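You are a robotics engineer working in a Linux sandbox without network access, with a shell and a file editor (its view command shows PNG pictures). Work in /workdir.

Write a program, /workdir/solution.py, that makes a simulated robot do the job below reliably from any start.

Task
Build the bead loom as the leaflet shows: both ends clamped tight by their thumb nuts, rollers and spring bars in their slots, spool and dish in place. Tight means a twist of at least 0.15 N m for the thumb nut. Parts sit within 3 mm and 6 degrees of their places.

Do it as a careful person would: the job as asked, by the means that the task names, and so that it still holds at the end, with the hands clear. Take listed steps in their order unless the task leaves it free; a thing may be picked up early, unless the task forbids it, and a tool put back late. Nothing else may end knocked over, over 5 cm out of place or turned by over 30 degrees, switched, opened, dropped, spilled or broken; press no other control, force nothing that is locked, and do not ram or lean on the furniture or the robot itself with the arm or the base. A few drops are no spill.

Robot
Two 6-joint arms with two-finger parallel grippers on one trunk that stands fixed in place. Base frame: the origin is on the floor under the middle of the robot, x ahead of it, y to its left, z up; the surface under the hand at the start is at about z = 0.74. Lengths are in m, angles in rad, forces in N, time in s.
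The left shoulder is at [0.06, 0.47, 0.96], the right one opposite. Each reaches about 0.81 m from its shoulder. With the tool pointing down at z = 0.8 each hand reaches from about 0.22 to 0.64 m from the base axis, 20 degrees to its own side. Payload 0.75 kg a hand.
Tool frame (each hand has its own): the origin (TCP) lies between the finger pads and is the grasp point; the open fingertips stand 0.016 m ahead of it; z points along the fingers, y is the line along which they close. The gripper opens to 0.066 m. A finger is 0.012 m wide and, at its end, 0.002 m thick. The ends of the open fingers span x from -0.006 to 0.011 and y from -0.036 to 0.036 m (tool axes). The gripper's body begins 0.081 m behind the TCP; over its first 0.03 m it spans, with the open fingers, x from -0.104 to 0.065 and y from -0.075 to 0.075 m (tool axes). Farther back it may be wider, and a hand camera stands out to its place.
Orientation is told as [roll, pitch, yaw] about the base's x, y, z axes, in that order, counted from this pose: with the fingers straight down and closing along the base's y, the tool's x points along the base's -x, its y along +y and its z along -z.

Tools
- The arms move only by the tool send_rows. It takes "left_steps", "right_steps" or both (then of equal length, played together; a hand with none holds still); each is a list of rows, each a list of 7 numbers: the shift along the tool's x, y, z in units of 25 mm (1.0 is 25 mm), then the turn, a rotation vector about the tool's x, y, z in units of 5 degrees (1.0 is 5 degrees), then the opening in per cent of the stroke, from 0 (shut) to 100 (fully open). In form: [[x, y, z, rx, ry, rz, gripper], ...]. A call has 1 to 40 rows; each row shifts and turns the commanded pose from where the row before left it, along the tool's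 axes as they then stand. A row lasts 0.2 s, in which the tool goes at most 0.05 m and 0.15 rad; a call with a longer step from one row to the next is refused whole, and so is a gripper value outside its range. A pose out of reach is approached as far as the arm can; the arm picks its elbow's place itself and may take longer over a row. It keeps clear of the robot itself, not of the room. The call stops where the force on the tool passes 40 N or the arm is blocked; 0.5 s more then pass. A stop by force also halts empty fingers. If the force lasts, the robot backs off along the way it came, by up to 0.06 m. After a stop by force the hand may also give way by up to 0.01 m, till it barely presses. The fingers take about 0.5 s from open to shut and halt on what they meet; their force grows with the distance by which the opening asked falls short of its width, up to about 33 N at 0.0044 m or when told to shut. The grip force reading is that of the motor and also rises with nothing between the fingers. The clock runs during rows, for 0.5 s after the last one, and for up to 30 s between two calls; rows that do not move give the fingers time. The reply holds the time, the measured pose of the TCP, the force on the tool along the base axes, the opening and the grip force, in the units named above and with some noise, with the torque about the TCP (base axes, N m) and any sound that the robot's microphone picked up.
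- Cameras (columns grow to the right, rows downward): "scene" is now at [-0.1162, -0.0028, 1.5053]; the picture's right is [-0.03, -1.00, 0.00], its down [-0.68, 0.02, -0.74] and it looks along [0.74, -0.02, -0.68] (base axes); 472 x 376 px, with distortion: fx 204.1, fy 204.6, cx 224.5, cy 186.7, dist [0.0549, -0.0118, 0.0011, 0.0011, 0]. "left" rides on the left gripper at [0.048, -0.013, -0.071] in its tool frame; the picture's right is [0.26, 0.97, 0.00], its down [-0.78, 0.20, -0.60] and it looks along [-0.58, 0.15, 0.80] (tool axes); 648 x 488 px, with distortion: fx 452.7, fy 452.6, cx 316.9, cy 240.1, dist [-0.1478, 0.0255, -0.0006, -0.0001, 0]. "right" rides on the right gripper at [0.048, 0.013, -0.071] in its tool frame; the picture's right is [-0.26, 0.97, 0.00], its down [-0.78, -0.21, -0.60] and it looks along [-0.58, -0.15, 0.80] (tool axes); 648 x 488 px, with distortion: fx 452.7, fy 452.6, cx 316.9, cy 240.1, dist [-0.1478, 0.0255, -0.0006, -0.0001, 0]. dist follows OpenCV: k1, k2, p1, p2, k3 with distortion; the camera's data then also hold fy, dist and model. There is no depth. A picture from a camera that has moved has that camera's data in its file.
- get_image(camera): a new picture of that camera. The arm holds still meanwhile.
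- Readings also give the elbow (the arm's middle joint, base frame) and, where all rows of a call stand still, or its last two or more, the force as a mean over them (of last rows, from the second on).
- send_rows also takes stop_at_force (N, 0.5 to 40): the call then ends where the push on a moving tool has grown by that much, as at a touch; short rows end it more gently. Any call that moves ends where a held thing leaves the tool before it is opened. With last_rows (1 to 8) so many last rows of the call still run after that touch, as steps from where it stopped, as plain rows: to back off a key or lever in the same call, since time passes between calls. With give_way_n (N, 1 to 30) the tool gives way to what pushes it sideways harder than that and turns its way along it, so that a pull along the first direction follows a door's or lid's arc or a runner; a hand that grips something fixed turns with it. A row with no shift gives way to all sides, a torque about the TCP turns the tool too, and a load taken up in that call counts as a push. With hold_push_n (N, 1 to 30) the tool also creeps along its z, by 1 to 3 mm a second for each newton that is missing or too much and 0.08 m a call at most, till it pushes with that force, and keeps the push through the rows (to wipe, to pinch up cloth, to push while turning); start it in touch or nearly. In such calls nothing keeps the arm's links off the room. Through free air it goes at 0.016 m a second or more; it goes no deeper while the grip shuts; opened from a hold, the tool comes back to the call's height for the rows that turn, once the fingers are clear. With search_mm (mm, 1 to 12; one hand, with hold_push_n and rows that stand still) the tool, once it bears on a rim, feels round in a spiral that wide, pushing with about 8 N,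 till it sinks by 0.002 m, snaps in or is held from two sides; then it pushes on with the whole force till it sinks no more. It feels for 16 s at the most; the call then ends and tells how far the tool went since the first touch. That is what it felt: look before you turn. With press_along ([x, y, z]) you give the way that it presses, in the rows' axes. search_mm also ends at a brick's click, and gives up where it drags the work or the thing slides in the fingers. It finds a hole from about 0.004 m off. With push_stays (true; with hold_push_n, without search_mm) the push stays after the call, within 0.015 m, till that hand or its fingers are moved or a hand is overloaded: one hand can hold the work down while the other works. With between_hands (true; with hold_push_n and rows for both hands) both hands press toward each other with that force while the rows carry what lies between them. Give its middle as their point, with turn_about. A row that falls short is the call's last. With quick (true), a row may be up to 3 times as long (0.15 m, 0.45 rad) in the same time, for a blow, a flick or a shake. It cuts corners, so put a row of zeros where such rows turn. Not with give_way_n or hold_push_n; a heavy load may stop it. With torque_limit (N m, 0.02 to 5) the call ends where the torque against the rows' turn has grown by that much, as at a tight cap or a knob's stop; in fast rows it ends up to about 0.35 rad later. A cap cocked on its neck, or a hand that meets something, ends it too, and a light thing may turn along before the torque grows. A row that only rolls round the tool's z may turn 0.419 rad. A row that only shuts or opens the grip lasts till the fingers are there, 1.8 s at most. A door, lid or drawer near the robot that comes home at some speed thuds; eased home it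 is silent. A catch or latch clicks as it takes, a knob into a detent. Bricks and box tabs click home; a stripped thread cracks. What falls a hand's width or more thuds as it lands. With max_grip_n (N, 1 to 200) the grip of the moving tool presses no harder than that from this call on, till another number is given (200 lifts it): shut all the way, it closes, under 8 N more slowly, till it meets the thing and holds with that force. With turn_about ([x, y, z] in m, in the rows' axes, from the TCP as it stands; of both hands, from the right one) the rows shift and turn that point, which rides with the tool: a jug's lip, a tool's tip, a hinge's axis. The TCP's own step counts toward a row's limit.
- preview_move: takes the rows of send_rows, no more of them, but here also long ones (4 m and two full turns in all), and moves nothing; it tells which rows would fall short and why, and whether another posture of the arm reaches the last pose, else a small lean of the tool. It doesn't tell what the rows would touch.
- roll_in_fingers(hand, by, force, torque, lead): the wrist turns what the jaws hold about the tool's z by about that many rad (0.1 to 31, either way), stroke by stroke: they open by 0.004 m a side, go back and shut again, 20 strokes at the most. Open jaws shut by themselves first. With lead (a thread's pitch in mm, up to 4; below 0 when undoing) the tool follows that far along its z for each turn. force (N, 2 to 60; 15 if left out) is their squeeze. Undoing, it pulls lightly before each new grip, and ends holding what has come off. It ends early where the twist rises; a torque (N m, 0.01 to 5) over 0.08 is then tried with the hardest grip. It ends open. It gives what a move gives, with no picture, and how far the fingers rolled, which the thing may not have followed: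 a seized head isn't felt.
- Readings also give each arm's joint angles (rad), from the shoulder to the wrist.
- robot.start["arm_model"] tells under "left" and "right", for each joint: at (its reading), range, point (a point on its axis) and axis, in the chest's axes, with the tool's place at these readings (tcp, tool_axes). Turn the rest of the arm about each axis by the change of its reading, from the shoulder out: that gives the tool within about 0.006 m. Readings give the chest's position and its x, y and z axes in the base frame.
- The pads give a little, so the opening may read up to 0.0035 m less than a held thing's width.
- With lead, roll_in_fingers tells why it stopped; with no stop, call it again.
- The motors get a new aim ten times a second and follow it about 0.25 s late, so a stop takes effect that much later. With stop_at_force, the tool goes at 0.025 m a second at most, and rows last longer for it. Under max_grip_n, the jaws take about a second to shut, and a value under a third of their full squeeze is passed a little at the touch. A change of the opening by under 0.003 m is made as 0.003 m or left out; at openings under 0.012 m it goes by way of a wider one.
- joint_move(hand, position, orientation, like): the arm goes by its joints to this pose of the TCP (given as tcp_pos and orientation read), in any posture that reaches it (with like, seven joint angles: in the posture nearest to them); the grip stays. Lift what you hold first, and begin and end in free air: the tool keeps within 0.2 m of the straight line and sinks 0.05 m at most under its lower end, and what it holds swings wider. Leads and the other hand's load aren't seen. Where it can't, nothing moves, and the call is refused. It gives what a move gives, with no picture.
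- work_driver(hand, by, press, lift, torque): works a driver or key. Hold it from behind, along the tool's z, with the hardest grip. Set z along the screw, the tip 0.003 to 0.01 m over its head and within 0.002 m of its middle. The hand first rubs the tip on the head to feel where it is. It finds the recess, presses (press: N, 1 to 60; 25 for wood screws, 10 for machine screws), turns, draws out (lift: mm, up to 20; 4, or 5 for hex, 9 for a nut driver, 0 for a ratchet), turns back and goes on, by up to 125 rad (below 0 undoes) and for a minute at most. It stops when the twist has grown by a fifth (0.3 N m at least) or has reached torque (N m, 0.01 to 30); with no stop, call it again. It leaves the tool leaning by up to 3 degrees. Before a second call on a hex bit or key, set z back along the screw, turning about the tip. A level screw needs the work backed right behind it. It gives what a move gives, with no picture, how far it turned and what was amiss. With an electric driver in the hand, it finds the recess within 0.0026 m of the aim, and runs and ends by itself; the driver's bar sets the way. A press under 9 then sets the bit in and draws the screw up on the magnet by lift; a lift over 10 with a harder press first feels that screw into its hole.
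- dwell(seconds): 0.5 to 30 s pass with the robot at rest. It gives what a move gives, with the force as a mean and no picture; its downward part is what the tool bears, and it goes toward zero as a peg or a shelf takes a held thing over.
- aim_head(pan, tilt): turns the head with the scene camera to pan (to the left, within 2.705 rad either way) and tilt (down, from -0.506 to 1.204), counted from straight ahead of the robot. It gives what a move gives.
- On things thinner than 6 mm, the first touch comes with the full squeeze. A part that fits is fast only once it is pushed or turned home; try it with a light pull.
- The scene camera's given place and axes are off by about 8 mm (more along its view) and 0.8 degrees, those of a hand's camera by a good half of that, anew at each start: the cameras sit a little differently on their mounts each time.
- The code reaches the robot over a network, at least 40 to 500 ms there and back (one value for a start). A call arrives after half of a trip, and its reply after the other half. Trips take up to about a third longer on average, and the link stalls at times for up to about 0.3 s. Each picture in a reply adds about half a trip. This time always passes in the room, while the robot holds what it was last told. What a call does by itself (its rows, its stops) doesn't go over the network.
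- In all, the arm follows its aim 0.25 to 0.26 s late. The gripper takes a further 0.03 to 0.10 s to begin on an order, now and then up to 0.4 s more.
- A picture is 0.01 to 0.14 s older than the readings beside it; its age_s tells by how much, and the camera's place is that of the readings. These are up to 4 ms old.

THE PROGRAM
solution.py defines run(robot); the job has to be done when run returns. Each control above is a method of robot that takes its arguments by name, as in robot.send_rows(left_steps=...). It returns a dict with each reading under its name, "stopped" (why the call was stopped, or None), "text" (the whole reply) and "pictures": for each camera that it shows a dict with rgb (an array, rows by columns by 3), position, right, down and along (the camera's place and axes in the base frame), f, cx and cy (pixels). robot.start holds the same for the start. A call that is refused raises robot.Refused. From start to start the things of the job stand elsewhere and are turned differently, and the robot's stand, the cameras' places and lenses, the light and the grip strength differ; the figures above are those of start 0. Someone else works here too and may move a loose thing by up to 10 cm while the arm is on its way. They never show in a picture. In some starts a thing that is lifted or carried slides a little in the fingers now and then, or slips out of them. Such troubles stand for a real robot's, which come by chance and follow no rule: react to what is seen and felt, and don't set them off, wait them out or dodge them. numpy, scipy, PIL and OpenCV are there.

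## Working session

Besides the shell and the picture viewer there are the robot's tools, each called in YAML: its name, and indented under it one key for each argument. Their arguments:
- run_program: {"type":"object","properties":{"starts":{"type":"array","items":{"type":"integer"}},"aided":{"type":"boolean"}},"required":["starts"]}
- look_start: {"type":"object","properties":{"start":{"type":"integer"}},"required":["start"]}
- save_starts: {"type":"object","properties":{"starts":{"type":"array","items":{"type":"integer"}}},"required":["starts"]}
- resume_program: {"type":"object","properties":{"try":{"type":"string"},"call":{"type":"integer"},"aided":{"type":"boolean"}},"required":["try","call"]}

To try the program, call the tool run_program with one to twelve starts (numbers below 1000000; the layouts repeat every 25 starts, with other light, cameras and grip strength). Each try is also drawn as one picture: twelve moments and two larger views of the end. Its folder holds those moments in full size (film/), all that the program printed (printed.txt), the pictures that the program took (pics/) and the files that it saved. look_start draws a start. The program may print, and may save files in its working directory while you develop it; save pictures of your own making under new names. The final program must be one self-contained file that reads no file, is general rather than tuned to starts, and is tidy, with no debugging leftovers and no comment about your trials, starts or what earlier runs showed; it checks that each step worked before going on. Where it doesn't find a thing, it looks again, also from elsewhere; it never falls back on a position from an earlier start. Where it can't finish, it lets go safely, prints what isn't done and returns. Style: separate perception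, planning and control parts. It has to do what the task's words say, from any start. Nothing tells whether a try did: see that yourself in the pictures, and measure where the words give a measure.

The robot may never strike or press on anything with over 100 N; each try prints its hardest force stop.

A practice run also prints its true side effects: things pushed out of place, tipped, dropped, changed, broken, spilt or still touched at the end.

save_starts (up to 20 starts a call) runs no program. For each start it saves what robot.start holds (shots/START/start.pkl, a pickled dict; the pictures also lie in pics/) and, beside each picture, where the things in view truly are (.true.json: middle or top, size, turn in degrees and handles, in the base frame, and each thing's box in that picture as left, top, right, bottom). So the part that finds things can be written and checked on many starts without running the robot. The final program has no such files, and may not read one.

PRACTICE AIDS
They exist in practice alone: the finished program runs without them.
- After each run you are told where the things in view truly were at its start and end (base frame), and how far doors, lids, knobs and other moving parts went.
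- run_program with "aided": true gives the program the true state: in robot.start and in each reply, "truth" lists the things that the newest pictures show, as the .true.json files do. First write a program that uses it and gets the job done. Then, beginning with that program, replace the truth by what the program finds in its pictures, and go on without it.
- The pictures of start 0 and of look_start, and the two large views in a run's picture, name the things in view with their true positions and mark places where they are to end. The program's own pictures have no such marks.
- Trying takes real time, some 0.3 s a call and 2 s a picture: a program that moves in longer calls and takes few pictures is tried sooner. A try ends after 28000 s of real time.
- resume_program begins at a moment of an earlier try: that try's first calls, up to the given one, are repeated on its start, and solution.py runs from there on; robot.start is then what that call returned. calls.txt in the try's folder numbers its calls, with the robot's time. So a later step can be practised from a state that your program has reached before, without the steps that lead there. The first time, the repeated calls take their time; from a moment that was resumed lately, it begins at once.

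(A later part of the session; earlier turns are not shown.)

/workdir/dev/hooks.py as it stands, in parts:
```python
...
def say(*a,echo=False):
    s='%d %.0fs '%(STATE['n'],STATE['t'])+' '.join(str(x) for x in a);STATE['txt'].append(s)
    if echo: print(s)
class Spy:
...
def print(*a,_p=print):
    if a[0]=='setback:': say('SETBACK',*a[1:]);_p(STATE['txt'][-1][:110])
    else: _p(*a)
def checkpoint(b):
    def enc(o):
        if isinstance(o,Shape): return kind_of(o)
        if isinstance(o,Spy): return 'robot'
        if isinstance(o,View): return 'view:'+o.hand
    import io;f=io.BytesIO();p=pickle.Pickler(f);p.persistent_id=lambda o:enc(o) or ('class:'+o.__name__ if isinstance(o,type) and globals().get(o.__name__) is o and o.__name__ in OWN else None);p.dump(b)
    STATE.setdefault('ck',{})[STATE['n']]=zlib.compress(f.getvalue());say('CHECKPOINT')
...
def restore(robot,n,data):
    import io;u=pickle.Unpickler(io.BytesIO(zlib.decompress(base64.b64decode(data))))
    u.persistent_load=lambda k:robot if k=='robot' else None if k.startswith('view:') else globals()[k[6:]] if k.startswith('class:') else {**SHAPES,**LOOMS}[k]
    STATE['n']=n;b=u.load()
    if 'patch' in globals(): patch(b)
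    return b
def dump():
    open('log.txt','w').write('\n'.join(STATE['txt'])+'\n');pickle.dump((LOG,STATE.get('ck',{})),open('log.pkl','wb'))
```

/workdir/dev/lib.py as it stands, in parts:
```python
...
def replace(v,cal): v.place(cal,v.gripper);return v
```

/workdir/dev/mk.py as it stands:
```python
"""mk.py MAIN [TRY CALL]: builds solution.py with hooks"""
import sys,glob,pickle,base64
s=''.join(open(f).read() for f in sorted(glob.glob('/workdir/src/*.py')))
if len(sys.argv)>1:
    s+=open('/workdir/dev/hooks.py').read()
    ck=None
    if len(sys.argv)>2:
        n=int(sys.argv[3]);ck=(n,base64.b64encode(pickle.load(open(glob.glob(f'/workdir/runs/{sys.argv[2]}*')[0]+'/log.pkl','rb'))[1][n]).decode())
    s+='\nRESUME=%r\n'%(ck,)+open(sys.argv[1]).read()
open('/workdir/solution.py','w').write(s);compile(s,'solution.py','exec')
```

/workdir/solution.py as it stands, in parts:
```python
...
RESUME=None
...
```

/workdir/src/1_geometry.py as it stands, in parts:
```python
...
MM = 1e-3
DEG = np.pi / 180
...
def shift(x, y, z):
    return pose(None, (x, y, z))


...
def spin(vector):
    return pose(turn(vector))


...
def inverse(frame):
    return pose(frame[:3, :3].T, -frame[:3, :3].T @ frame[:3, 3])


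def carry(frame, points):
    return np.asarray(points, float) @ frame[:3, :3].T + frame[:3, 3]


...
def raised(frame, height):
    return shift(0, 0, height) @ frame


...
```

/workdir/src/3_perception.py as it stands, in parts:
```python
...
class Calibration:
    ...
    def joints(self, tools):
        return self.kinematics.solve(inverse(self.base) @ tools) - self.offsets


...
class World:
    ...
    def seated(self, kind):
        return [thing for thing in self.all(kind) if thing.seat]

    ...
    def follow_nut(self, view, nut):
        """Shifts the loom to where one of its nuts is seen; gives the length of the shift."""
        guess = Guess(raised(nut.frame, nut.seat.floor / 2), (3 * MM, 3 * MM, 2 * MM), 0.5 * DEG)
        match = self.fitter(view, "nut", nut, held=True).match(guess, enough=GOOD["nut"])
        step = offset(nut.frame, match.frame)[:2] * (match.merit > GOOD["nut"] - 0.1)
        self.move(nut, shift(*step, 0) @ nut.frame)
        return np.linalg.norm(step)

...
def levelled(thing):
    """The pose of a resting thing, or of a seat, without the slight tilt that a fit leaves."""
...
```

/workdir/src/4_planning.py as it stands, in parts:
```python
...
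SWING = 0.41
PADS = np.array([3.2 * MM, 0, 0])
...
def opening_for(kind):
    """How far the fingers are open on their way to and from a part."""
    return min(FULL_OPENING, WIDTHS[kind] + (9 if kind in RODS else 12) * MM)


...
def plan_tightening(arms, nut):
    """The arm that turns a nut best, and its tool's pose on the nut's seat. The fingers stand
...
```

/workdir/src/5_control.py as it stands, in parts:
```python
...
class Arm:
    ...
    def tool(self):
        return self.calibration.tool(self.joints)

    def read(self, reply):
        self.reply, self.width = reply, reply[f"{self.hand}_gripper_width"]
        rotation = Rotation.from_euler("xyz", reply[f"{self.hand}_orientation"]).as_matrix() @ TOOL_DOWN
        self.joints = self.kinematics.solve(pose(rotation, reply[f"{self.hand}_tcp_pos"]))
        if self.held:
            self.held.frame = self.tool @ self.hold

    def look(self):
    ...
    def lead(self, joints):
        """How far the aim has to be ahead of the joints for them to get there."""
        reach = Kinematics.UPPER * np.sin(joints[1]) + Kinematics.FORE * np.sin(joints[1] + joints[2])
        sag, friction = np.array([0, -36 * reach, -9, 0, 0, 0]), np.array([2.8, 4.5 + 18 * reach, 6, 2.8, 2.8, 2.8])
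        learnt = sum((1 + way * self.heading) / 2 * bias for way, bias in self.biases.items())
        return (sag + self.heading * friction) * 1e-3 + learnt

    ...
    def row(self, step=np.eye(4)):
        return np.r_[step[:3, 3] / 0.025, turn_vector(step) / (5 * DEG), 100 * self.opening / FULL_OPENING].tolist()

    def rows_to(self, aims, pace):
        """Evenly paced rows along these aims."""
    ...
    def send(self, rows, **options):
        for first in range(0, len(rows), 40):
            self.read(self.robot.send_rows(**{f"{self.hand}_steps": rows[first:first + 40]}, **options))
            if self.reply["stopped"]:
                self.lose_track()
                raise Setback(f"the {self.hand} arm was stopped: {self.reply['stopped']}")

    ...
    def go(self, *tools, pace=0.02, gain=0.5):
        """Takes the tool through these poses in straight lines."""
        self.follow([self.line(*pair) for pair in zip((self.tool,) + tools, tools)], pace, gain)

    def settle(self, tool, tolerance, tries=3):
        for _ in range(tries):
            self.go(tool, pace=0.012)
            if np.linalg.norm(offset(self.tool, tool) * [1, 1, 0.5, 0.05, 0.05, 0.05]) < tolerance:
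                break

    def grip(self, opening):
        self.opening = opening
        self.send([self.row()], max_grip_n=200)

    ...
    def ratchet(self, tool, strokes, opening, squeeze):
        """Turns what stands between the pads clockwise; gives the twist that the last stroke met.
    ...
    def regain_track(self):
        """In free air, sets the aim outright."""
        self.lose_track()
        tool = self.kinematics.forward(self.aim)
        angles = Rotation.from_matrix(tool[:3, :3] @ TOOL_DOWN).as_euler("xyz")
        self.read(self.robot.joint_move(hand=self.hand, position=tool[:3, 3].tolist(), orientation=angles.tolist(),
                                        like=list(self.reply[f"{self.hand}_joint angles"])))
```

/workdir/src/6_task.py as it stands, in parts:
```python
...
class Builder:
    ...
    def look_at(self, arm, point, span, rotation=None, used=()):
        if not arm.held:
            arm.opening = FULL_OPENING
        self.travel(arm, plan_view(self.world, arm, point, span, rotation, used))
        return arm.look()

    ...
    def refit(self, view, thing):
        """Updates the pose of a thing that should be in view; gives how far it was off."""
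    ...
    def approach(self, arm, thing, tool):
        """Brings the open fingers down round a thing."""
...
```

```bash
cd /workdir; for r in 020 021 022; do echo == $r; cat runs/${r}_start6/printed.txt | cut -c1-190 | tail -32; done; ls runs/023_start0 runs/024_start6
```

```text
== 020
{'name': 'thumb nut', 'centre': [0.358, 0.007, 0.783], 'size': [0.026, 0.026, 0.014], 'yaw': -99.0, 'tilt': 0, 'foot_top_z': [0.776, 0.79]}
4 20 tw 0.07 F 18.2 w25.1 yaw 48.0 35.0 [0.359, 0.007, 0.782]
4 20 tw 0.04 F 18.4 w25.2 yaw 229.0 35.0 [0.359, 0.007, 0.782]
4 20 tw 0.06 F 18.7 w25.2 yaw 49.0 35.0 [0.36, 0.006, 0.781]
4 20 tw 0.05 F 18.3 w25.2 yaw 228.0 35.0 [0.359, 0.008, 0.781]
4 20 tw 0.08 F 18.9 w25.2 yaw 47.0 35.0 [0.36, 0.007, 0.78]
4 20 tw 0.07 F 19.1 w25.1 yaw 225.0 35.0 [0.36, 0.007, 0.78]
4 20 tw 0.05 F 18.5 w25.2 yaw 42.0 35.0 [0.359, 0.008, 0.779]
4 20 tw 0.09 F 18.2 w25.2 yaw 223.0 35.0 [0.36, 0.008, 0.779]
4 20 tw 0.05 F 18.3 w25.2 yaw 50.0 35.0 [0.36, 0.008, 0.778]
4 20 tw 0.09 F 18.0 w25.1 yaw 232.0 35.0 [0.36, 0.008, 0.778]
4 20 tw 0.07 F 17.8 w25.1 yaw 52.0 35.0 [0.36, 0.008, 0.777]
2 9 tw 0.0 F 7.8 w25.7 yaw 328.0 35.0 [0.36, 0.008, 0.777]
2 9 tw 0.02 F 7.4 w25.4 yaw 240.0 35.0 [0.36, 0.008, 0.777]
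2 9 tw 0.1 F 7.4 w25.6 yaw 220.0 35.0 [0.36, 0.009, 0.777]
2 9 tw 0.1 F 7.3 w25.4 yaw 216.0 35.0 [0.359, 0.008, 0.777]
2 9 tw 0.08 F 7.3 w25.4 yaw 212.0 35.0 [0.359, 0.008, 0.777]
2 9 tw 0.14 F 7.3 w25.4 yaw 212.0 35.0 [0.359, 0.008, 0.777]
2 13 tw 0.1 F 11.7 w25.2 yaw 213.0 34.0 [0.358, 0.008, 0.777]
2 13 tw 0.13 F 11.4 w25.2 yaw 212.0 34.0 [0.359, 0.008, 0.777]
2 17 tw 0.16 F 14.3 w25.1 yaw 212.0 34.0 [0.359, 0.008, 0.777]
2 17 tw 0.21 F 13.8 w25.1 yaw 212.0 34.0 [0.359, 0.008, 0.777]
2 21 tw 0.15 F 18.6 w25.0 yaw 211.0 34.0 [0.359, 0.008, 0.777]
2 21 tw 0.13 F 18.5 w25.0 yaw 210.0 34.0 [0.359, 0.008, 0.777]
2 200 tw 0.19 F 23.7 w24.8 yaw 209.0 34.0 [0.358, 0.008, 0.777]
2 200 tw 0.16 F 23.9 w24.8 yaw 209.0 34.0 [0.359, 0.008, 0.777]
2 200 tw 0.13 F 24.1 w24.8 yaw 208.0 34.0 [0.359, 0.008, 0.777]
1 9 tw -0.02 F 6.8 w25.4 yaw 208.0 34.0 [0.358, 0.009, 0.777]
1 13 tw -0.09 F 11.2 w25.2 yaw 208.0 34.0 [0.358, 0.011, 0.777]
1 17 tw -0.12 F 14.8 w25.1 yaw 209.0 34.0 [0.357, 0.011, 0.777]
1 21 tw -0.09 F 18.4 w25.0 yaw 209.0 34.0 [0.357, 0.013, 0.777]
1 200 tw -0.05 F 23.7 w25.0 yaw 233.0 34.0 [0.356, 0.015, 0.777]
== 021
4 14 tw 0.03 lag 0.016 F 13.7 w25.1 yaw 69.0 35.0
4 14 tw 0.06 lag 0.012 F 14.1 w25.1 yaw 254.0 35.0
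4 14 tw 0.13 lag 0.022 F 14.0 w25.2 yaw 215.0 35.0
ck 237
probe 14 0.45 6 tw 0.14 F 13.8 roll 0.79 yaw 215.0 
probe 14 0.35 6 tw 0.08 F 14.4 roll 0.80 yaw 215.0 
probe 14 0.3 6 tw 0.21 F 14.2 roll 0.80 yaw 214.0 
probe 14 0.25 6 tw 0.2 F 13.4 roll 0.79 yaw 213.0 
probe 14 0.2 6 tw 0.17 F 14.7 roll 0.79 yaw 213.0 
probe 14 0.17 6 tw 0.17 F 13.9 roll 0.79 yaw 212.0 
probe 14 0.14 6 tw 0.18 F 13.6 roll 0.80 yaw 212.0 
probe 14 0.11 6 tw -0.04 F 13.9 roll 0.80 yaw 212.0 stopped in row 6 (right hand): the torque grew by the amount asked; the commanded pose is 
probe 200 0.45 6 tw 0.22 F 23.6 roll 0.79 yaw 210.0 
probe 200 0.35 6 tw 0.18 F 23.6 roll 0.79 yaw 209.0 
probe 200 0.3 6 tw 0.16 F 23.5 roll 0.79 yaw 209.0 
probe 200 0.25 6 tw 0.19 F 23.8 roll 0.79 yaw 208.0 
probe 200 0.2 6 tw 0.2 F 24.4 roll 0.79 yaw 208.0 
probe 200 0.17 6 tw 0.18 F 23.7 roll 0.79 yaw 207.0 
probe 200 0.14 6 tw -0.15 F 23.5 roll 0.11 yaw 201.0 stopped in row 3 (right hand): the torque grew by the amount asked; the commanded pose is 
== 022
6 3.2 tw0.13/0.09 lag21/19 x3.8 tip5.4 w25.0 y210 | tw0.18/0.14 lag34/28 x1.4 tip2.4 w25.0 y209 | tw0.17/0.13 lag32/28 x2.2 tip4.2 w25.0 y209
9 3.2 tw0.17/0.16 lag37/32 x3.1 tip7.4 w24.8 y209 | tw0.17/0.13 lag35/30 x2.9 tip8.0 w25.0 y209 | tw0.16/0.11 lag36/30 x3.6 tip6.0 w24.8 y207
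3 3.2 tw0.18/0.14 lag45/40 x0.7 tip2.6 w24.8 y207 | tw0.19/0.17 lag42/37 x2.5 tip1.9 w24.8 y207 | tw0.17/0.24 lag53/52 x-2.2 tip1.8 w23.5 y201
11 3.2 tw0.18/0.15 lag49/44 x3.5 tip8.8 w24.8 y200 | tw0.22/0.21 lag50/46 x1.5 tip8.1 w24.8 y199 | tw0.22/0.22 lag53/49 x1.9 tip9.2 w24.8 y200
1.5 3.2 tw0.18/0.18 lag54/51 x3.9 tip5.7 w24.8 y200 | tw0.18/0.14 lag57/53 x3.4 tip2.5 w24.8 y199 | tw0.20/0.17 lag57/55 x3.3 tip2.0 w24.4 y199
6 0.5 tw0.46/0.36 lag87/78 x-3.2 tip3.2 w23.5 y199 | tw0.23/0.18 lag68/60 x-0.1 tip4.3 w24.8 y199 | tw0.26/0.26 lag68/68 x-3.5 tip3.7 w23.5 y199
3 0.5 tw0.24/0.20 lag60/56 x-1.0 tip2.0 w24.8 y199 | tw0.22/0.19 lag63/61 x-4.2 tip3.8 w23.7 y199 | tw0.17/0.18 lag60/58 x1.1 tip4.0 w24.8 y198
9 0.5 tw0.17/0.19 lag58/56 x1.9 tip13.5 w24.8 y198 | tw0.16/0.10 lag61/59 x0.6 tip9.5 w24.8 y198 | tw0.17/0.19 lag66/64 x-0.0 tip9.0 w24.8 y198
430 714s irst + 40]}, **options))
              ~~~~~~~~~~~~~~~~~~~~^^^^^^^^^^^^^^^^^^^^^^^^^^^^^^^^^^^^^^^^^^^^^^^^^^^^^^^^^^^^^
  File "solution.py", line 1934, in f
    STATE['n']+=1;r=v(**kw);STATE['t']=r.get('t',STATE['t'])
                    ~^^^^^^
           ~~~~~~~~~~~~^^
Refused: row 6 steps farther than a row can; nothing moved

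runs/023_start0:
calls.txt
film
film.png
log.pkl
log.txt
pics
printed.txt
solution.py

runs/024_start6:
calls.txt
film
film.png
log.pkl
log.txt
pics
printed.txt
solution.py
```

```bash
cd /workdir; cat runs/023_start0/printed.txt; head -5 runs/020_start6/printed.txt | cut -c1-200; cat dev/m8.py | head -30
```

```text
1 12 tw 0.09 lag 0.009 F 9.4 w25.4 yaw 151.0 39.0
32.7 0.0248 38.0 -6/-0.6/-0.11/156 -12/-0.4/-0.12/162 -18/-0.6/-0.06/168 -24/-0.4/-0.04/174 -21/0.4/0.06/172 -18/0.7/0.07/169 -15/1.0/0.12/166 -12/0.9/0.10/163 -10/0.9/0.09/162 -9/1.2/0.13/161 -8/1.1/0.09/159 -6/1.1/0.10/158 -4/0.9/0.09/156 -3/1.0/0.10/155 -2/1.0/0.17/153 0/1.3/0.20/152 2/1.6/0.20/151 3/1.4/0.18/149 4/1.6/0.19/149 6/1.7/0.23/149 8/1.8/0.23/147 9/1.8/0.30/146 10/1.9/0.31/145 12/2.2/0.31/145 14/2.0/0.33/144 15/2.4/0.33/144 16/2.3/0.28/143 18/2.2/0.29/143 22/1.8/0.24/142 26/1.7/0.28/142 30/2.1/0.31/141 34/2.0/0.26/140
32.6 0.0248 35.0 -6/-1.7/-0.20/144 -12/-1.5/-0.17/150 -18/-1.2/-0.09/156 -24/-1.1/-0.18/160 -21/1.0/0.16/159 -18/1.3/0.14/156 -15/1.3/0.17/154 -12/1.5/0.18/151 -10/1.7/0.19/150 -9/1.7/0.25/149 -8/1.7/0.23/147 -6/1.6/0.25/147 -4/2.0/0.26/146 -3/1.9/0.24/146 -2/2.0/0.27/145 0/2.1/0.30/144 2/1.8/0.28/143 3/2.1/0.25/143 4/2.3/0.28/142 6/2.3/0.35/141 8/2.3/0.36/141 9/2.7/0.33/140 10/2.5/0.31/140 12/2.2/0.30/139 14/2.0/0.29/139 15/2.2/0.33/139 16/1.9/0.31/139 18/2.3/0.29/138 22/1.8/0.35/138 26/1.5/0.23/138 30/2.1/0.21/137 34/1.0/0.12/137
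air [0.04, 0.04, 0.01, -0.03, 0.03, 0.0, 0.02, 0.04]
{'name': 'thumb nut', 'centre': [0.358, 0.007, 0.783], 'size': [0.026, 0.026, 0.014], 'yaw': -99.0, 'tilt': 0, 'foot_top_z': [0.776, 0.79]}
4 20 tw 0.07 F 18.2 w25.1 yaw 48.0 35.0 [0.359, 0.007, 0.782]
4 20 tw 0.04 F 18.4 w25.2 yaw 229.0 35.0 [0.359, 0.007, 0.782]
4 20 tw 0.06 F 18.7 w25.2 yaw 49.0 35.0 [0.36, 0.006, 0.781]
def truth(arm):
    r=arm.robot.get_image(camera=arm.hand);T=r['truth'];T=T['things'] if isinstance(T,dict) else T
    p=arm.tool[:3,3];n=min([t for t in T if t['name']=='thumb nut'],key=lambda t:np.linalg.norm(t['centre']-p));b=[t for t in T if t['name']=='bead loom board'][0]
    return n,b
def run(robot):
    robot=Spy(robot);b=restore(robot,*RESUME);W=b.world
    try:
        for t in W.things: u,_,v=np.linalg.svd(t.frame[:3,:3]);t.frame=pose(u@v,t.frame[:3,3])
        nut=[n for n in W.seated('nut') if not n.tight][0];arm,local=plan_tightening(b.arms,nut)
        stance=lambda:levelled(nut.seat)@local
        b.refit(b.look_at(arm,nut.middle,.17,stance()[:3,:3]),W.board)
        arm.opening=.04;b.travel(arm,arm.calibration.joints(raised(stance(),.06)))
        print('air',[arm.ratchet(raised(stance(),.06),1,.02,24) for i in range(8)])
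        b.approach(arm,nut,stance());print(truth(arm)[0])
        def go(n,sq):
            tw=arm.ratchet(stance(),n,.0327,sq);N,B=truth(arm)
            print(n,sq,'tw',tw,'F',arm.reply[arm.hand+'_gripper_force'],'w%.1f'%(arm.width*1e3),'yaw',(N['yaw']-B['yaw'])%360,B['yaw'],N['centre']);return tw
        def centre():
            arm.grip(opening_for('nut'))
            if W.follow_nut(arm.look(),nut)>1.5*MM: arm.settle(stance(),1.6*MM)
        for i in range(11):
            if i%4==0: centre()
            go(4,20)
        for sq in(9,9,9,9,9,9,13,13,17,17,21,21,200,200,200):
            centre();go(2,sq)
        global SWING
        SWING=-SWING
        for sq in(9,13,17,21,200):
            centre();go(1,sq)
    except Exception: say(traceback.format_exc()[-500:],echo=True)
```

```bash
cd /workdir; grep -h "roll_in_fingers" runs/*/log.txt runs/*/printed.txt 2>/dev/null | cut -c1-420 | sort -u -k3 | head -20; grep -n CHECKPOINT -A1 runs/024_start6/log.txt | grep -E "TIGHTEN|CARRY" | cut -c1-120
```

```text
190 360s roll_in_fingers {'hand': 'right', 'by': 12.56, 'force': 12, 'torque': 0.25, 'lead': 1.0} stopped: the grip shut on nothing ['fingers rolled: 1.71', 'strokes: 2', 'stopped: the grip shut on nothing']
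86-51 102s CARRY_OUT left end[465.5 291.9 740. ]->end[357.8  94.9 760. ] cost 1.4 lean 0
190-136 212s CARRY_OUT right end[ 353.6 -240.6  740. ]->end[280.  90. 740.] cost 5.1 lean 12
216-156 250s CARRY_OUT left end[280.  90. 740.]->end[487.3  98.7 760. ] cost 1.5 lean 0
254-185 290s CARRY_OUT right nut[ 551.1 -203.8  739.6]->nut[353.6   0.8 769.7] cost 0.4 lean 0
285-207 324s TIGHTEN nut[353.5   1.1 769. ]
339-257 497s CARRY_OUT right nut[ 494.5 -180.5  739.5]->nut[461.8  76.4 769.4] cost 1.6 lean 28
456-329 645s CARRY_OUT right nut[ 475. -120.  740.]->nut[458.4  83.6 768.6] cost 1.6 lean 35
490-354 684s TIGHTEN nut[457.   84.3 769.8]
556-415 866s TIGHTEN nut[468.1  85.5 770.1]
576-432 888s TIGHTEN nut[468.1  86.1 770.1]
669-520 1083s TIGHTEN nut[482.1 101.3 769.8]
753-599 1246s TIGHTEN nut[487.9 107.3 769.8]
783-625 1290s CARRY_OUT left roller[631.2 360.6 756.9]->roller[321.7 -13.4 790. ] cost 1.0 lean 8
818-651 1326s CARRY_OUT left roller[611.8 287.5 756.5]->roller[556.5 154.2 789.4] cost 1.1 lean 8
853-677 1360s CARRY_OUT left bar[622.3 324.1 755.7]->bar[347.7   5.5 815.8] cost 0.7 lean 0
889-704 1393s CARRY_OUT left bar[603.5 249.3 755.4]->bar[530.2 135.5 815.3] cost 0.8 lean 8
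925-731 1424s CARRY_OUT right spool[ 579.2 -112.7  739.9]->spool[417.6  99.9 759.9] cost 0.9 lean 28
964-761 1466s CARRY_OUT right dish[ 576.7 -320.8  740.2]->dish[455.7  52.5 753.4] cost 1.4 lean 28
```

```bash
cd /workdir; cat > dev/m12.py <<'EOF'
def truth(arm):
    r=arm.robot.get_image(camera=arm.hand);T=r['truth'];T=T['things'] if isinstance(T,dict) else T
    p=arm.tool[:3,3];n=min([t for t in T if t['name']=='thumb nut'],key=lambda t:np.linalg.norm(t['centre']-p));b=[t for t in T if t['name']=='bead loom board'][0]
    return n,b
def run(robot):
    robot=Spy(robot);b=restore(robot,*RESUME);W=b.world
    try:
        nut=[n for n in W.seated('nut') if not n.tight][0];arm,local=plan_tightening(b.arms,nut)
        stance=lambda:levelled(nut.seat)@local
        b.refit(b.look_at(arm,nut.middle,.17,stance()[:3,:3]),W.board)
        b.approach(arm,nut,stance())
        def yaw():
            N,B=truth(arm);return (N['yaw']-B['yaw'])%360,B['yaw']
        def centre():
            arm.grip(opening_for('nut'));W.follow_nut(arm.look(),nut)
        y0=yaw();print('y0',y0)
        for i in range(11):
            if i%3==0: centre()
            arm.ratchet(stance(),4,.0327,24)
        print(yaw());centre();checkpoint(b);print('ck',STATE['n'])
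        out=[]
        for i in range(45):
            if i%4==0: centre()
            tw=arm.ratchet(stance(),1,.0327,200);out.append('%.2f/%d/%d'%(tw,*yaw()))
        print(' '.join(out))
    except Exception: say(traceback.format_exc()[-500:],echo=True)
    dump()
EOF
python dev/mk.py dev/m12.py 024_start6 354
```

```text
(no output)
```

resume_program:
  try: "024_start6"
  call: 354
  aided: true

```text
start 6: the program ran to its end; ended at 958 s after 146 calls; force stops 0; side effects: loom nut is still touched; picture: runs/025_start6/film.png
truly, at the start (base frame, m): bead loom board middle [0.454, 0.058, 0.763], turned -22.0 degrees; bead loom end middle [0.472, 0.302, 0.771], turned -61.0 degrees; warp roller middle [0.637, 0.374, 0.756], turned -104.0 degrees; spring bar middle [0.628, 0.337, 0.755], turned -104.0 degrees; bead loom end middle [0.355, -0.239, 0.771], turned 12.0 degrees; warp roller middle [0.619, 0.3, 0.756], turned -104.0 degrees; spring bar middle [0.61, 0.263, 0.755], turned -104.0 degrees; bead dish middle [0.577, -0.319, 0.751], turned 16.0 degrees; warp spool middle [0.579, -0.111, 0.757], turned 101.0 degrees; thumb nut middle [0.495, -0.179, 0.747], turned 77.0 degrees; thumb nut middle [0.551, -0.202, 0.747], turned -124.0 degrees
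truly, at the end (base frame, m): bead loom board middle [0.423, 0.058, 0.763], turned 36.0 degrees; bead loom end middle [0.34, -0.002, 0.791], turned -144.0 degrees; bead loom end middle [0.505, 0.117, 0.791], turned 36.0 degrees; warp roller middle [0.619, 0.3, 0.756], turned -104.0 degrees; spring bar middle [0.61, 0.263, 0.755], turned -104.0 degrees; bead dish middle [0.577, -0.319, 0.751], turned 16.0 degrees; warp spool middle [0.579, -0.111, 0.757], turned 101.0 degrees; thumb nut middle [0.475, 0.095, 0.777], turned 175.0 degrees; thumb nut middle [0.371, 0.02, 0.777], turned -122.0 degrees; roller rest middle [0.624, 0.318, 0.752], turned -104.0 degrees; bead loom leaflet middle [0.805, -0.021, 0.873], turned -86.0 degrees
y0 (161.0, 34.0)
(347.0, 35.0)
ck 386
0.02/301/35 0.03/255/35 0.02/208/35 0.09/162/36 0.14/144/36 0.16/144/36 0.08/144/36 0.14/144/36 0.19/144/36 0.12/144/36 0.10/143/36 0.15/144/35 0.16/143/35 0.20/143/36 0.14/143/35 0.09/142/36 0.09/143/35 0.12/142/36 0.18/142/36 0.14/142/36 0.11/143/35 0.13/142/35 0.14/142/35 0.12/142/35 0.12/142/35 0.17/141/36 0.10/142/35 0.07/141/36 0.11/141/35 0.15/141/36 0.18/140/36 0.15/140/36 0.14/140/36 0.14/140/36 0.13/140/36 0.10/140/36 0.14/140/35 0.12/140/36 0.13/140/35 0.16/140/35 0.10/139/36 0.17/139/36 0.15/140/35 0.17/139/36 0.16/139/36
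```

```bash
cd /workdir; cat > dev/m13.py <<'EOF'
def truth(arm):
    r=arm.robot.get_image(camera=arm.hand);T=r['truth'];T=T['things'] if isinstance(T,dict) else T
    p=arm.tool[:3,3];n=min([t for t in T if t['name']=='thumb nut'],key=lambda t:np.linalg.norm(t['centre']-p));b=[t for t in T if t['name']=='bead loom board'][0]
    return n,b
def run(robot):
    global PADS
    robot=Spy(robot);b=restore(robot,*RESUME);W=b.world
    try:
        nut=[n for n in W.seated('nut') if not n.tight][0];arm,local=plan_tightening(b.arms,nut)
        stance=lambda:levelled(nut.seat)@local
        def yaw():
            N,B=truth(arm);return (N['yaw']-B['yaw'])%360,B['yaw']
        def centre():
            arm.grip(opening_for('nut'));W.follow_nut(arm.look(),nut)
        def stroke(tool,kind,**opt):
            goal=arm.calibration.joints(tool@shift(*PADS)@spin(SWING*Z)@shift(*-PADS))
            arm.heading,arm.opening=np.zeros(6),.0327 if kind!='wide' else .042
            arm.aim=goal+arm.lead(goal);rows=arm.rows_to([arm.aim],.012)
            R=lambda a:arm.row(spin(a*Z))
            rows+=[arm.row(),R(-SWING),R(-SWING),arm.row()];arm.opening=0
            if kind=='plain': rows+=[arm.row(),R(SWING),R(SWING)]
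            if kind=='slow': rows+=[arm.row()]+[R(SWING/12)]*24
            if kind in('impact','wide'): rows+=[R(SWING/2)]*4
            if kind=='rock': rows+=[arm.row()]+[R(SWING/2),R(-SWING/4)]*8
            arm.send(rows,max_grip_n=200,turn_about=PADS.tolist(),**opt)
            for bias in arm.biases.values(): bias[:5]+=.3*np.clip(goal-arm.joints,-.015,.015)[:5]
            p=carry(inverse(arm.tool)@levelled(nut.seat),[0,0,0])/MM
            return '%.2f x%.1f t%.1f w%.1f %d/%d'%(arm.reply[arm.hand+'_moment'][2],p[0],p[2]-16,arm.width*1e3,*yaw())
        arm.ratchet(stance(),5,.0327,200);print(yaw())
        about=lambda v:shift(3.2*MM,0,11.5*MM)@spin(v)@shift(-3.2*MM,0,-11.5*MM)
        I=np.eye(4)
        for name,T,kind in [('plain',I,'plain'),('slow',I,'slow'),('impact',I,'impact'),('wide',I,'wide'),('rock',I,'rock'),('deep',shift(0,0,4*MM),'plain'),('shallow',shift(0,0,-4*MM),'plain'),
                ('x+4',shift(4*MM,0,0),'plain'),('x-4',shift(-4*MM,0,0),'plain'),('x+6',shift(6*MM,0,0),'plain'),('x-6',shift(-6*MM,0,0),'plain'),('rx',about(6*DEG*X),'plain'),('ry',about(8*DEG*Y),'plain')]:
            out=[]
            for k in range(3):
                if k==0: centre()
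                try: out.append(stroke(stance()@T,kind))
                except Setback as e:
                    out.append('STOP');arm.grip(opening_for('nut'));arm.go(raised(stance(),.06));arm.regain_track();b.refit(b.look_at(arm,nut.middle,.17,stance()[:3,:3]),W.board);b.approach(arm,nut,stance())
            print(name,' | '.join(out))
    except Exception: say(traceback.format_exc()[-500:],echo=True)
    dump()
EOF
python dev/mk.py dev/m13.py 025_start6 386; tail -3 runs/025_start6/calls.txt | cut -c1-100; sed -n 384,388p runs/025_start6/calls.txt | cut -c1-100
```

```text
498 955.0 s get_image
499 957.8 s send_rows
500 958.0 s get_image
384 802.5 s get_image
385 803.7 s send_rows
386 803.9 s get_image
387 804.9 s send_rows
388 805.2 s get_image
```

resume_program:
  try: "025_start6"
  call: 386
  aided: true

```text
start 6: the program ran to its end; ended at 968 s after 107 calls; force stops 0; side effects: none; picture: runs/026_start6/film.png
truly, at the start (base frame, m): bead loom board middle [0.454, 0.058, 0.763], turned -22.0 degrees; bead loom end middle [0.472, 0.302, 0.771], turned -61.0 degrees; warp roller middle [0.637, 0.374, 0.756], turned -104.0 degrees; spring bar middle [0.628, 0.337, 0.755], turned -104.0 degrees; bead loom end middle [0.355, -0.239, 0.771], turned 12.0 degrees; warp roller middle [0.619, 0.3, 0.756], turned -104.0 degrees; spring bar middle [0.61, 0.263, 0.755], turned -104.0 degrees; bead dish middle [0.577, -0.319, 0.751], turned 16.0 degrees; warp spool middle [0.579, -0.111, 0.757], turned 101.0 degrees; thumb nut middle [0.495, -0.179, 0.747], turned 77.0 degrees; thumb nut middle [0.551, -0.202, 0.747], turned -124.0 degrees
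truly, at the end (base frame, m): bead loom board middle [0.415, 0.091, 0.763], turned 40.0 degrees; bead loom end middle [0.338, 0.025, 0.791], turned -140.0 degrees; bead loom end middle [0.493, 0.157, 0.791], turned 41.0 degrees; warp roller middle [0.619, 0.3, 0.756], turned -104.0 degrees; spring bar middle [0.61, 0.263, 0.755], turned -104.0 degrees; bead dish middle [0.577, -0.319, 0.751], turned 16.0 degrees; warp spool middle [0.579, -0.111, 0.757], turned 101.0 degrees; thumb nut middle [0.464, 0.132, 0.777], turned 179.0 degrees; thumb nut middle [0.367, 0.049, 0.777], turned -118.0 degrees; roller rest middle [0.624, 0.318, 0.752], turned -104.0 degrees; bead loom leaflet middle [0.805, -0.021, 0.873], turned -86.0 degrees
(150.0, 35.0)
plain 0.11 x3.9 t4.8 w25.1 145/36 | 0.06 x6.4 t7.9 w25.2 145/35 | 0.10 x4.6 t5.4 w25.1 146/35
slow 0.18 x2.7 t6.2 w25.0 144/36 | 0.19 x3.8 t6.8 w25.0 144/35 | 0.18 x3.4 t7.2 w25.0 143/35
impact 0.13 x2.9 t8.8 w25.0 142/35 | 0.11 x4.3 t8.4 w25.1 142/35 | 0.13 x4.4 t6.5 w25.1 141/36
wide 0.13 x1.6 t3.3 w25.1 142/35 | 0.09 x2.7 t4.5 w25.1 141/36 | 0.19 x3.8 t6.0 w25.1 141/35
rock -0.14 x1.8 t3.3 w25.0 141/36 | -0.01 x0.4 t5.6 w24.3 140/34 | -0.08 x1.6 t6.5 w24.3 140/33
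deep 0.15 x6.4 t9.3 w25.2 141/32 | 0.13 x5.9 t5.7 w25.2 140/33 | 0.13 x3.6 t2.6 w25.4 140/33
shallow 0.08 x2.1 t3.5 w25.4 139/34 | 0.10 x2.1 t4.5 w25.1 140/33 | 0.08 x3.0 t5.7 w25.4 139/34
x+4 0.14 x-2.9 t3.9 w24.7 140/33 | 0.14 x-1.1 t6.8 w24.8 139/33 | 0.16 x1.6 t9.2 w25.4 139/33
x-4 0.16 x8.0 t11.3 w25.1 140/32 | 0.28 x10.5 t10.2 w25.0 139/32 | 0.10 x7.3 t8.6 w25.2 139/32
x+6 -0.01 x-14.8 t2.4 w0.0 138/33 | 0.00 x-6.1 t5.4 w0.0 138/34 | 0.02 x1.0 t9.0 w0.0 139/36
x-6 0.00 x13.5 t10.0 w0.0 138/38 | 0.00 x10.2 t9.0 w0.0 139/38 | -0.04 x10.6 t8.8 w0.0 138/39
rx -0.07 x3.1 t3.4 w0.0 139/40 | 0.01 x4.0 t3.1 w0.0 139/40 | -0.04 x3.1 t5.6 w0.0 139/40
ry -0.04 x2.2 t8.9 w0.0 139/40 | -0.04 x2.6 t8.5 w0.0 139/40 | 0.00 x2.0 t5.4 w0.0 139/40
```

```bash
cd /workdir; cat > dev/m14.py <<'EOF'
def truth(arm):
    r=arm.robot.get_image(camera=arm.hand);T=r['truth'];T=T['things'] if isinstance(T,dict) else T
    p=arm.tool[:3,3];n=min([t for t in T if t['name']=='thumb nut'],key=lambda t:np.linalg.norm(t['centre']-p));b=[t for t in T if t['name']=='bead loom board'][0]
    return n,b
def run(robot):
    robot=Spy(robot);b=restore(robot,*RESUME);W=b.world
    try:
        nut=[n for n in W.seated('nut') if not n.tight][0];arm,local=plan_tightening(b.arms,nut)
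        stance=lambda:levelled(nut.seat)@local
        def yaw():
            N,B=truth(arm);return (N['yaw']-B['yaw'])%360
        def centre():
            arm.grip(opening_for('nut'));W.follow_nut(arm.look(),nut);arm.settle(stance(),1.2*MM)
        def sweep(name,sq,steps,every=4):
            centre()
            if sq: arm.opening=0;arm.send([arm.row()],max_grip_n=sq)
            q0=arm.joints[5];c=0;out=[]
            for i,d in enumerate(steps):
                c+=d;arm.sent=arm.sent+[0,0,0,0,0,d*DEG];arm.send([arm.row(spin(d*DEG*Z))],turn_about=PADS.tolist())
                out.append('%.2f/%.2f'%(c-(arm.joints[5]-q0)/DEG,arm.reply[arm.hand+'_moment'][2])+('[%d]'%yaw() if i%every==every-1 else ''))
            say(name,arm.reply[arm.hand+'_gripper_force'],'w%.1f'%(arm.width*1e3),' '.join(out));print(name,'done')
        S=[2]*6+[-2]*8+[2]*6
        sweep('air',0,S,99);sweep('free8',9,S,7);sweep('free24',200,S,7)
        for i in range(6):
            y=yaw()
            if 160<y<215: break
            arm.ratchet(stance(),1,.0327,200)
        print(y)
        while y>185:
            centre();arm.opening=0;arm.send([arm.row()]+[arm.row(spin(10*DEG*Z))]*2,turn_about=PADS.tolist());arm.sent=arm.sent+[0,0,0,0,0,20*DEG];y=yaw()
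        F=[2]*16
        sweep('s5',5,F,2);sweep('s5',5,F,4);sweep('s9',9,F,4);sweep('s16',16,F,4);sweep('s24',200,F,4);sweep('back24',200,[-2]*16,2);sweep('fwd24',200,[2]*20,2)
    except Exception: say(traceback.format_exc()[-500:],echo=True)
    dump()
EOF
python dev/mk.py dev/m14.py 025_start6 386
```

```text
(no output)
```

resume_program:
  try: "025_start6"
  call: 386
  aided: true

```text
start 6: the program ran to its end; ended at 1052 s after 292 calls; force stops 0; side effects: loom nut is still touched; picture: runs/027_start6/film.png
truly, at the start (base frame, m): bead loom board middle [0.454, 0.058, 0.763], turned -22.0 degrees; bead loom end middle [0.472, 0.302, 0.771], turned -61.0 degrees; warp roller middle [0.637, 0.374, 0.756], turned -104.0 degrees; spring bar middle [0.628, 0.337, 0.755], turned -104.0 degrees; bead loom end middle [0.355, -0.239, 0.771], turned 12.0 degrees; warp roller middle [0.619, 0.3, 0.756], turned -104.0 degrees; spring bar middle [0.61, 0.263, 0.755], turned -104.0 degrees; bead dish middle [0.577, -0.319, 0.751], turned 16.0 degrees; warp spool middle [0.579, -0.111, 0.757], turned 101.0 degrees; thumb nut middle [0.495, -0.179, 0.747], turned 77.0 degrees; thumb nut middle [0.551, -0.202, 0.747], turned -124.0 degrees
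truly, at the end (base frame, m): bead loom board middle [0.414, 0.054, 0.765], turned 36.0 degrees; bead loom end middle [0.331, -0.006, 0.792], turned -144.0 degrees; bead loom end middle [0.497, 0.113, 0.794], turned 36.0 degrees; warp roller middle [0.619, 0.3, 0.756], turned -104.0 degrees; spring bar middle [0.61, 0.263, 0.755], turned -104.0 degrees; bead dish middle [0.577, -0.319, 0.751], turned 16.0 degrees; warp spool middle [0.579, -0.111, 0.757], turned 101.0 degrees; thumb nut middle [0.466, 0.091, 0.779], turned -176.0 degrees; thumb nut middle [0.362, 0.016, 0.778], turned -122.0 degrees; roller rest middle [0.624, 0.318, 0.752], turned -104.0 degrees; bead loom leaflet middle [0.805, -0.021, 0.873], turned -86.0 degrees
air done
free8 done
free24 done
199.0
s5 done
s5 done
s9 done
s16 done
s24 done
back24 done
fwd24 done
```

```bash
cd /workdir; grep -E "^[0-9]+ [0-9]+s (air|free|s[0-9]|back|fwd)" runs/027_start6/log.txt
```

```text
411 827s air 0.1 w38.0 -0.02/0.03 0.39/0.04 -0.12/0.01 0.42/0.04 -0.15/-0.01 0.12/0.00 -0.36/0.01 -0.21/-0.02 -0.21/0.02 -0.32/-0.04 -0.32/-0.04 -0.32/-0.01 -0.32/-0.02 -0.30/-0.02 0.38/0.03 0.27/-0.03 0.29/0.01 0.29/0.00 -0.10/-0.02 0.15/0.03
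439 852s free8 7.3 w25.4 0.19/0.01 -0.05/-0.01 0.12/0.03 0.01/-0.02 0.44/-0.01 0.36/-0.05 -0.35/0.00[339] -0.60/-0.04 -0.63/-0.04 -0.61/-0.05 -0.20/0.00 -0.68/-0.09 -0.71/-0.10 -0.49/0.01[353] 0.34/0.00 0.30/0.10 0.13/0.01 0.19/0.00 0.41/0.05 0.24/-0.02
466 875s free24 24.2 w25.0 0.74/-0.03 0.74/0.04 0.24/-0.02 0.48/0.01 0.51/0.03 0.92/0.03 -0.29/-0.07[333] -0.10/-0.04 -0.35/-0.02 -0.30/-0.01 -0.17/-0.03 -0.18/-0.02 -0.02/0.00 -0.28/-0.08[347] 0.61/0.05 0.78/0.10 0.45/-0.01 0.34/-0.01 0.78/0.07 1.02/0.05
509 914s s5 5.7 w25.6 0.23/-0.01 -0.17/0.00[177] 0.16/0.05 0.31/-0.01[174] 0.12/0.03 -0.25/-0.02[172] -0.00/-0.02 0.53/0.10[170] 0.10/-0.02 0.40/0.07[169] 0.22/0.04 0.13/-0.03[169] 0.43/0.07 0.02/0.04[168] 0.29/0.03 0.03/0.00[168]
535 936s s5 6.0 w25.6 0.80/0.03 0.49/0.02 0.78/0.05 0.90/0.04[167] 0.82/0.05 0.64/0.09 0.42/0.04 0.60/0.03[166] 0.33/0.02 0.49/0.06 0.78/0.06 0.39/0.01[165] 0.70/0.05 0.38/0.08 0.45/0.01 0.79/0.05[165]
561 958s s9 7.7 w25.4 0.75/0.07 0.84/0.07 0.40/0.05 0.69/0.01[164] 0.64/0.08 0.68/0.06 0.57/0.06 0.77/0.08[163] 0.84/0.09 1.05/0.14 1.15/0.14 0.78/0.08[163] 0.89/0.09 0.69/0.03 0.45/0.07 1.20/0.10[161]
587 981s s16 13.8 w25.1 1.17/0.11 0.93/0.12 0.87/0.14 0.93/0.07[158] 1.01/0.08 0.82/0.14 0.90/0.08 1.17/0.11[156] 0.91/0.03 0.67/0.04 0.75/0.08 1.00/0.08[155] 1.06/0.08 0.97/0.10 1.10/0.13 0.92/0.08[154]
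613 1002s s24 23.7 w24.4 0.98/0.17 0.77/0.06 0.91/0.14 0.61/0.18[149] 1.09/0.17 0.66/0.16 0.76/0.15 1.01/0.20[149] 0.91/0.13 0.35/0.09 0.78/0.14 0.68/0.16[148] 0.85/0.14 0.98/0.20 1.38/0.21 0.61/0.15[146]
642 1024s back24 23.4 w24.8 -1.83/-0.18 -1.86/-0.16[147] -1.65/-0.10 -1.58/-0.10[147] -1.53/-0.11 -1.52/-0.18[148] -1.55/-0.16 -1.61/-0.16[151] -1.12/-0.13 -1.31/-0.14[155] -1.37/-0.14 -1.41/-0.07[159] -1.11/-0.11 -1.32/-0.08[163] -0.93/-0.07 -0.83/-0.08[167]
678 1052s fwd24 24.4 w24.2 0.58/0.01 0.70/0.08[163] 1.01/0.09 0.48/0.00[160] 1.10/0.12 1.02/0.11[158] 1.42/0.12 0.97/0.08[154] 1.20/0.13 1.38/0.07[152] 1.12/0.08 1.28/0.15[150] 1.16/0.16 1.54/0.16[149] 0.63/0.09 1.08/0.15[149] 1.47/0.17 0.53/0.04[148] 0.85/0.13 1.05/0.13[148]
```

```bash
cd /workdir; python - <<'EOF'
s=open('dev/m13.py').read()
a=s.index("            if kind=='slow'");b=s.index("            arm.send(rows,max_grip_n")
s=s[:a]+"""            if kind=='slow': rows+=[arm.row()]+[R(SWING/16)]*32
            if kind=='jerk': rows+=[arm.row()]+[R(SWING/4),arm.row(),arm.row(),arm.row()]*8
"""+s[b:]
a=s.index("        for name,T,kind in");b=s.index("            out=[]\n            for k")
s=s[:a]+"        for name,T,kind in [('plain',I,'plain')]+[('slow',I,'slow')]*2+[('jerk',I,'jerk')]*2+[('slow',I,'slow')]*2:\n"+s[b:]
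s=s.replace("if k==0: centre()","if k==0 or arm.width<.0243: centre()")
open('dev/m15.py','w').write(s)
EOF
python dev/mk.py dev/m15.py 025_start6 386
```

```text
(no output)
```

resume_program:
  try: "025_start6"
  call: 386
  aided: true

```text
start 6: the program ran to its end; ended at 993 s after 59 calls; force stops 0; side effects: loom nut is still touched; picture: runs/028_start6/film.png
truly, at the start (base frame, m): bead loom board middle [0.454, 0.058, 0.763], turned -22.0 degrees; bead loom end middle [0.472, 0.302, 0.771], turned -61.0 degrees; warp roller middle [0.637, 0.374, 0.756], turned -104.0 degrees; spring bar middle [0.628, 0.337, 0.755], turned -104.0 degrees; bead loom end middle [0.355, -0.239, 0.771], turned 12.0 degrees; warp roller middle [0.619, 0.3, 0.756], turned -104.0 degrees; spring bar middle [0.61, 0.263, 0.755], turned -104.0 degrees; bead dish middle [0.577, -0.319, 0.751], turned 16.0 degrees; warp spool middle [0.579, -0.111, 0.757], turned 101.0 degrees; thumb nut middle [0.495, -0.179, 0.747], turned 77.0 degrees; thumb nut middle [0.551, -0.202, 0.747], turned -124.0 degrees
truly, at the end (base frame, m): bead loom board middle [0.417, 0.053, 0.763], turned 34.0 degrees; bead loom end middle [0.332, -0.004, 0.791], turned -146.0 degrees; bead loom end middle [0.501, 0.11, 0.791], turned 34.0 degrees; warp roller middle [0.619, 0.3, 0.756], turned -104.0 degrees; spring bar middle [0.61, 0.263, 0.755], turned -104.0 degrees; bead dish middle [0.577, -0.319, 0.751], turned 16.0 degrees; warp spool middle [0.579, -0.111, 0.757], turned 101.0 degrees; thumb nut middle [0.47, 0.089, 0.777], turned 167.0 degrees; thumb nut middle [0.364, 0.018, 0.777], turned -124.0 degrees; roller rest middle [0.624, 0.318, 0.752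], turned -104.0 degrees; bead loom leaflet middle [0.805, -0.021, 0.873], turned -86.0 degrees
(146.0, 35.0)
plain 0.12 x5.5 t6.1 w25.2 145/35 | 0.05 x6.1 t8.8 w25.2 145/35 | 0.09 x4.7 t6.1 w25.2 145/35
slow 0.16 x2.7 t5.8 w25.0 144/35 | 0.12 x3.0 t7.1 w25.0 143/35 | 0.13 x4.2 t6.5 w25.0 142/35
slow 0.09 x2.6 t4.9 w25.0 141/35 | 0.14 x3.1 t6.1 w25.0 140/35 | 0.13 x3.2 t6.7 w25.0 139/35
jerk 0.15 x3.4 t7.8 w25.0 138/35 | 0.16 x3.4 t6.7 w25.0 137/35 | 0.12 x2.5 t4.1 w25.0 137/35
jerk 0.12 x3.2 t6.2 w25.0 136/35 | 0.12 x2.6 t3.7 w25.0 136/35 | 0.10 x3.5 t7.3 w25.0 135/35
slow 0.17 x3.4 t3.8 w24.8 135/35 | 0.20 x2.6 t5.3 w25.0 134/35 | 0.24 x3.2 t6.4 w25.1 134/34
slow 0.21 x4.0 t7.5 w25.0 134/34 | 0.16 x4.2 t7.1 w25.0 133/34 | 0.15 x2.3 t5.9 w25.1 133/34
```

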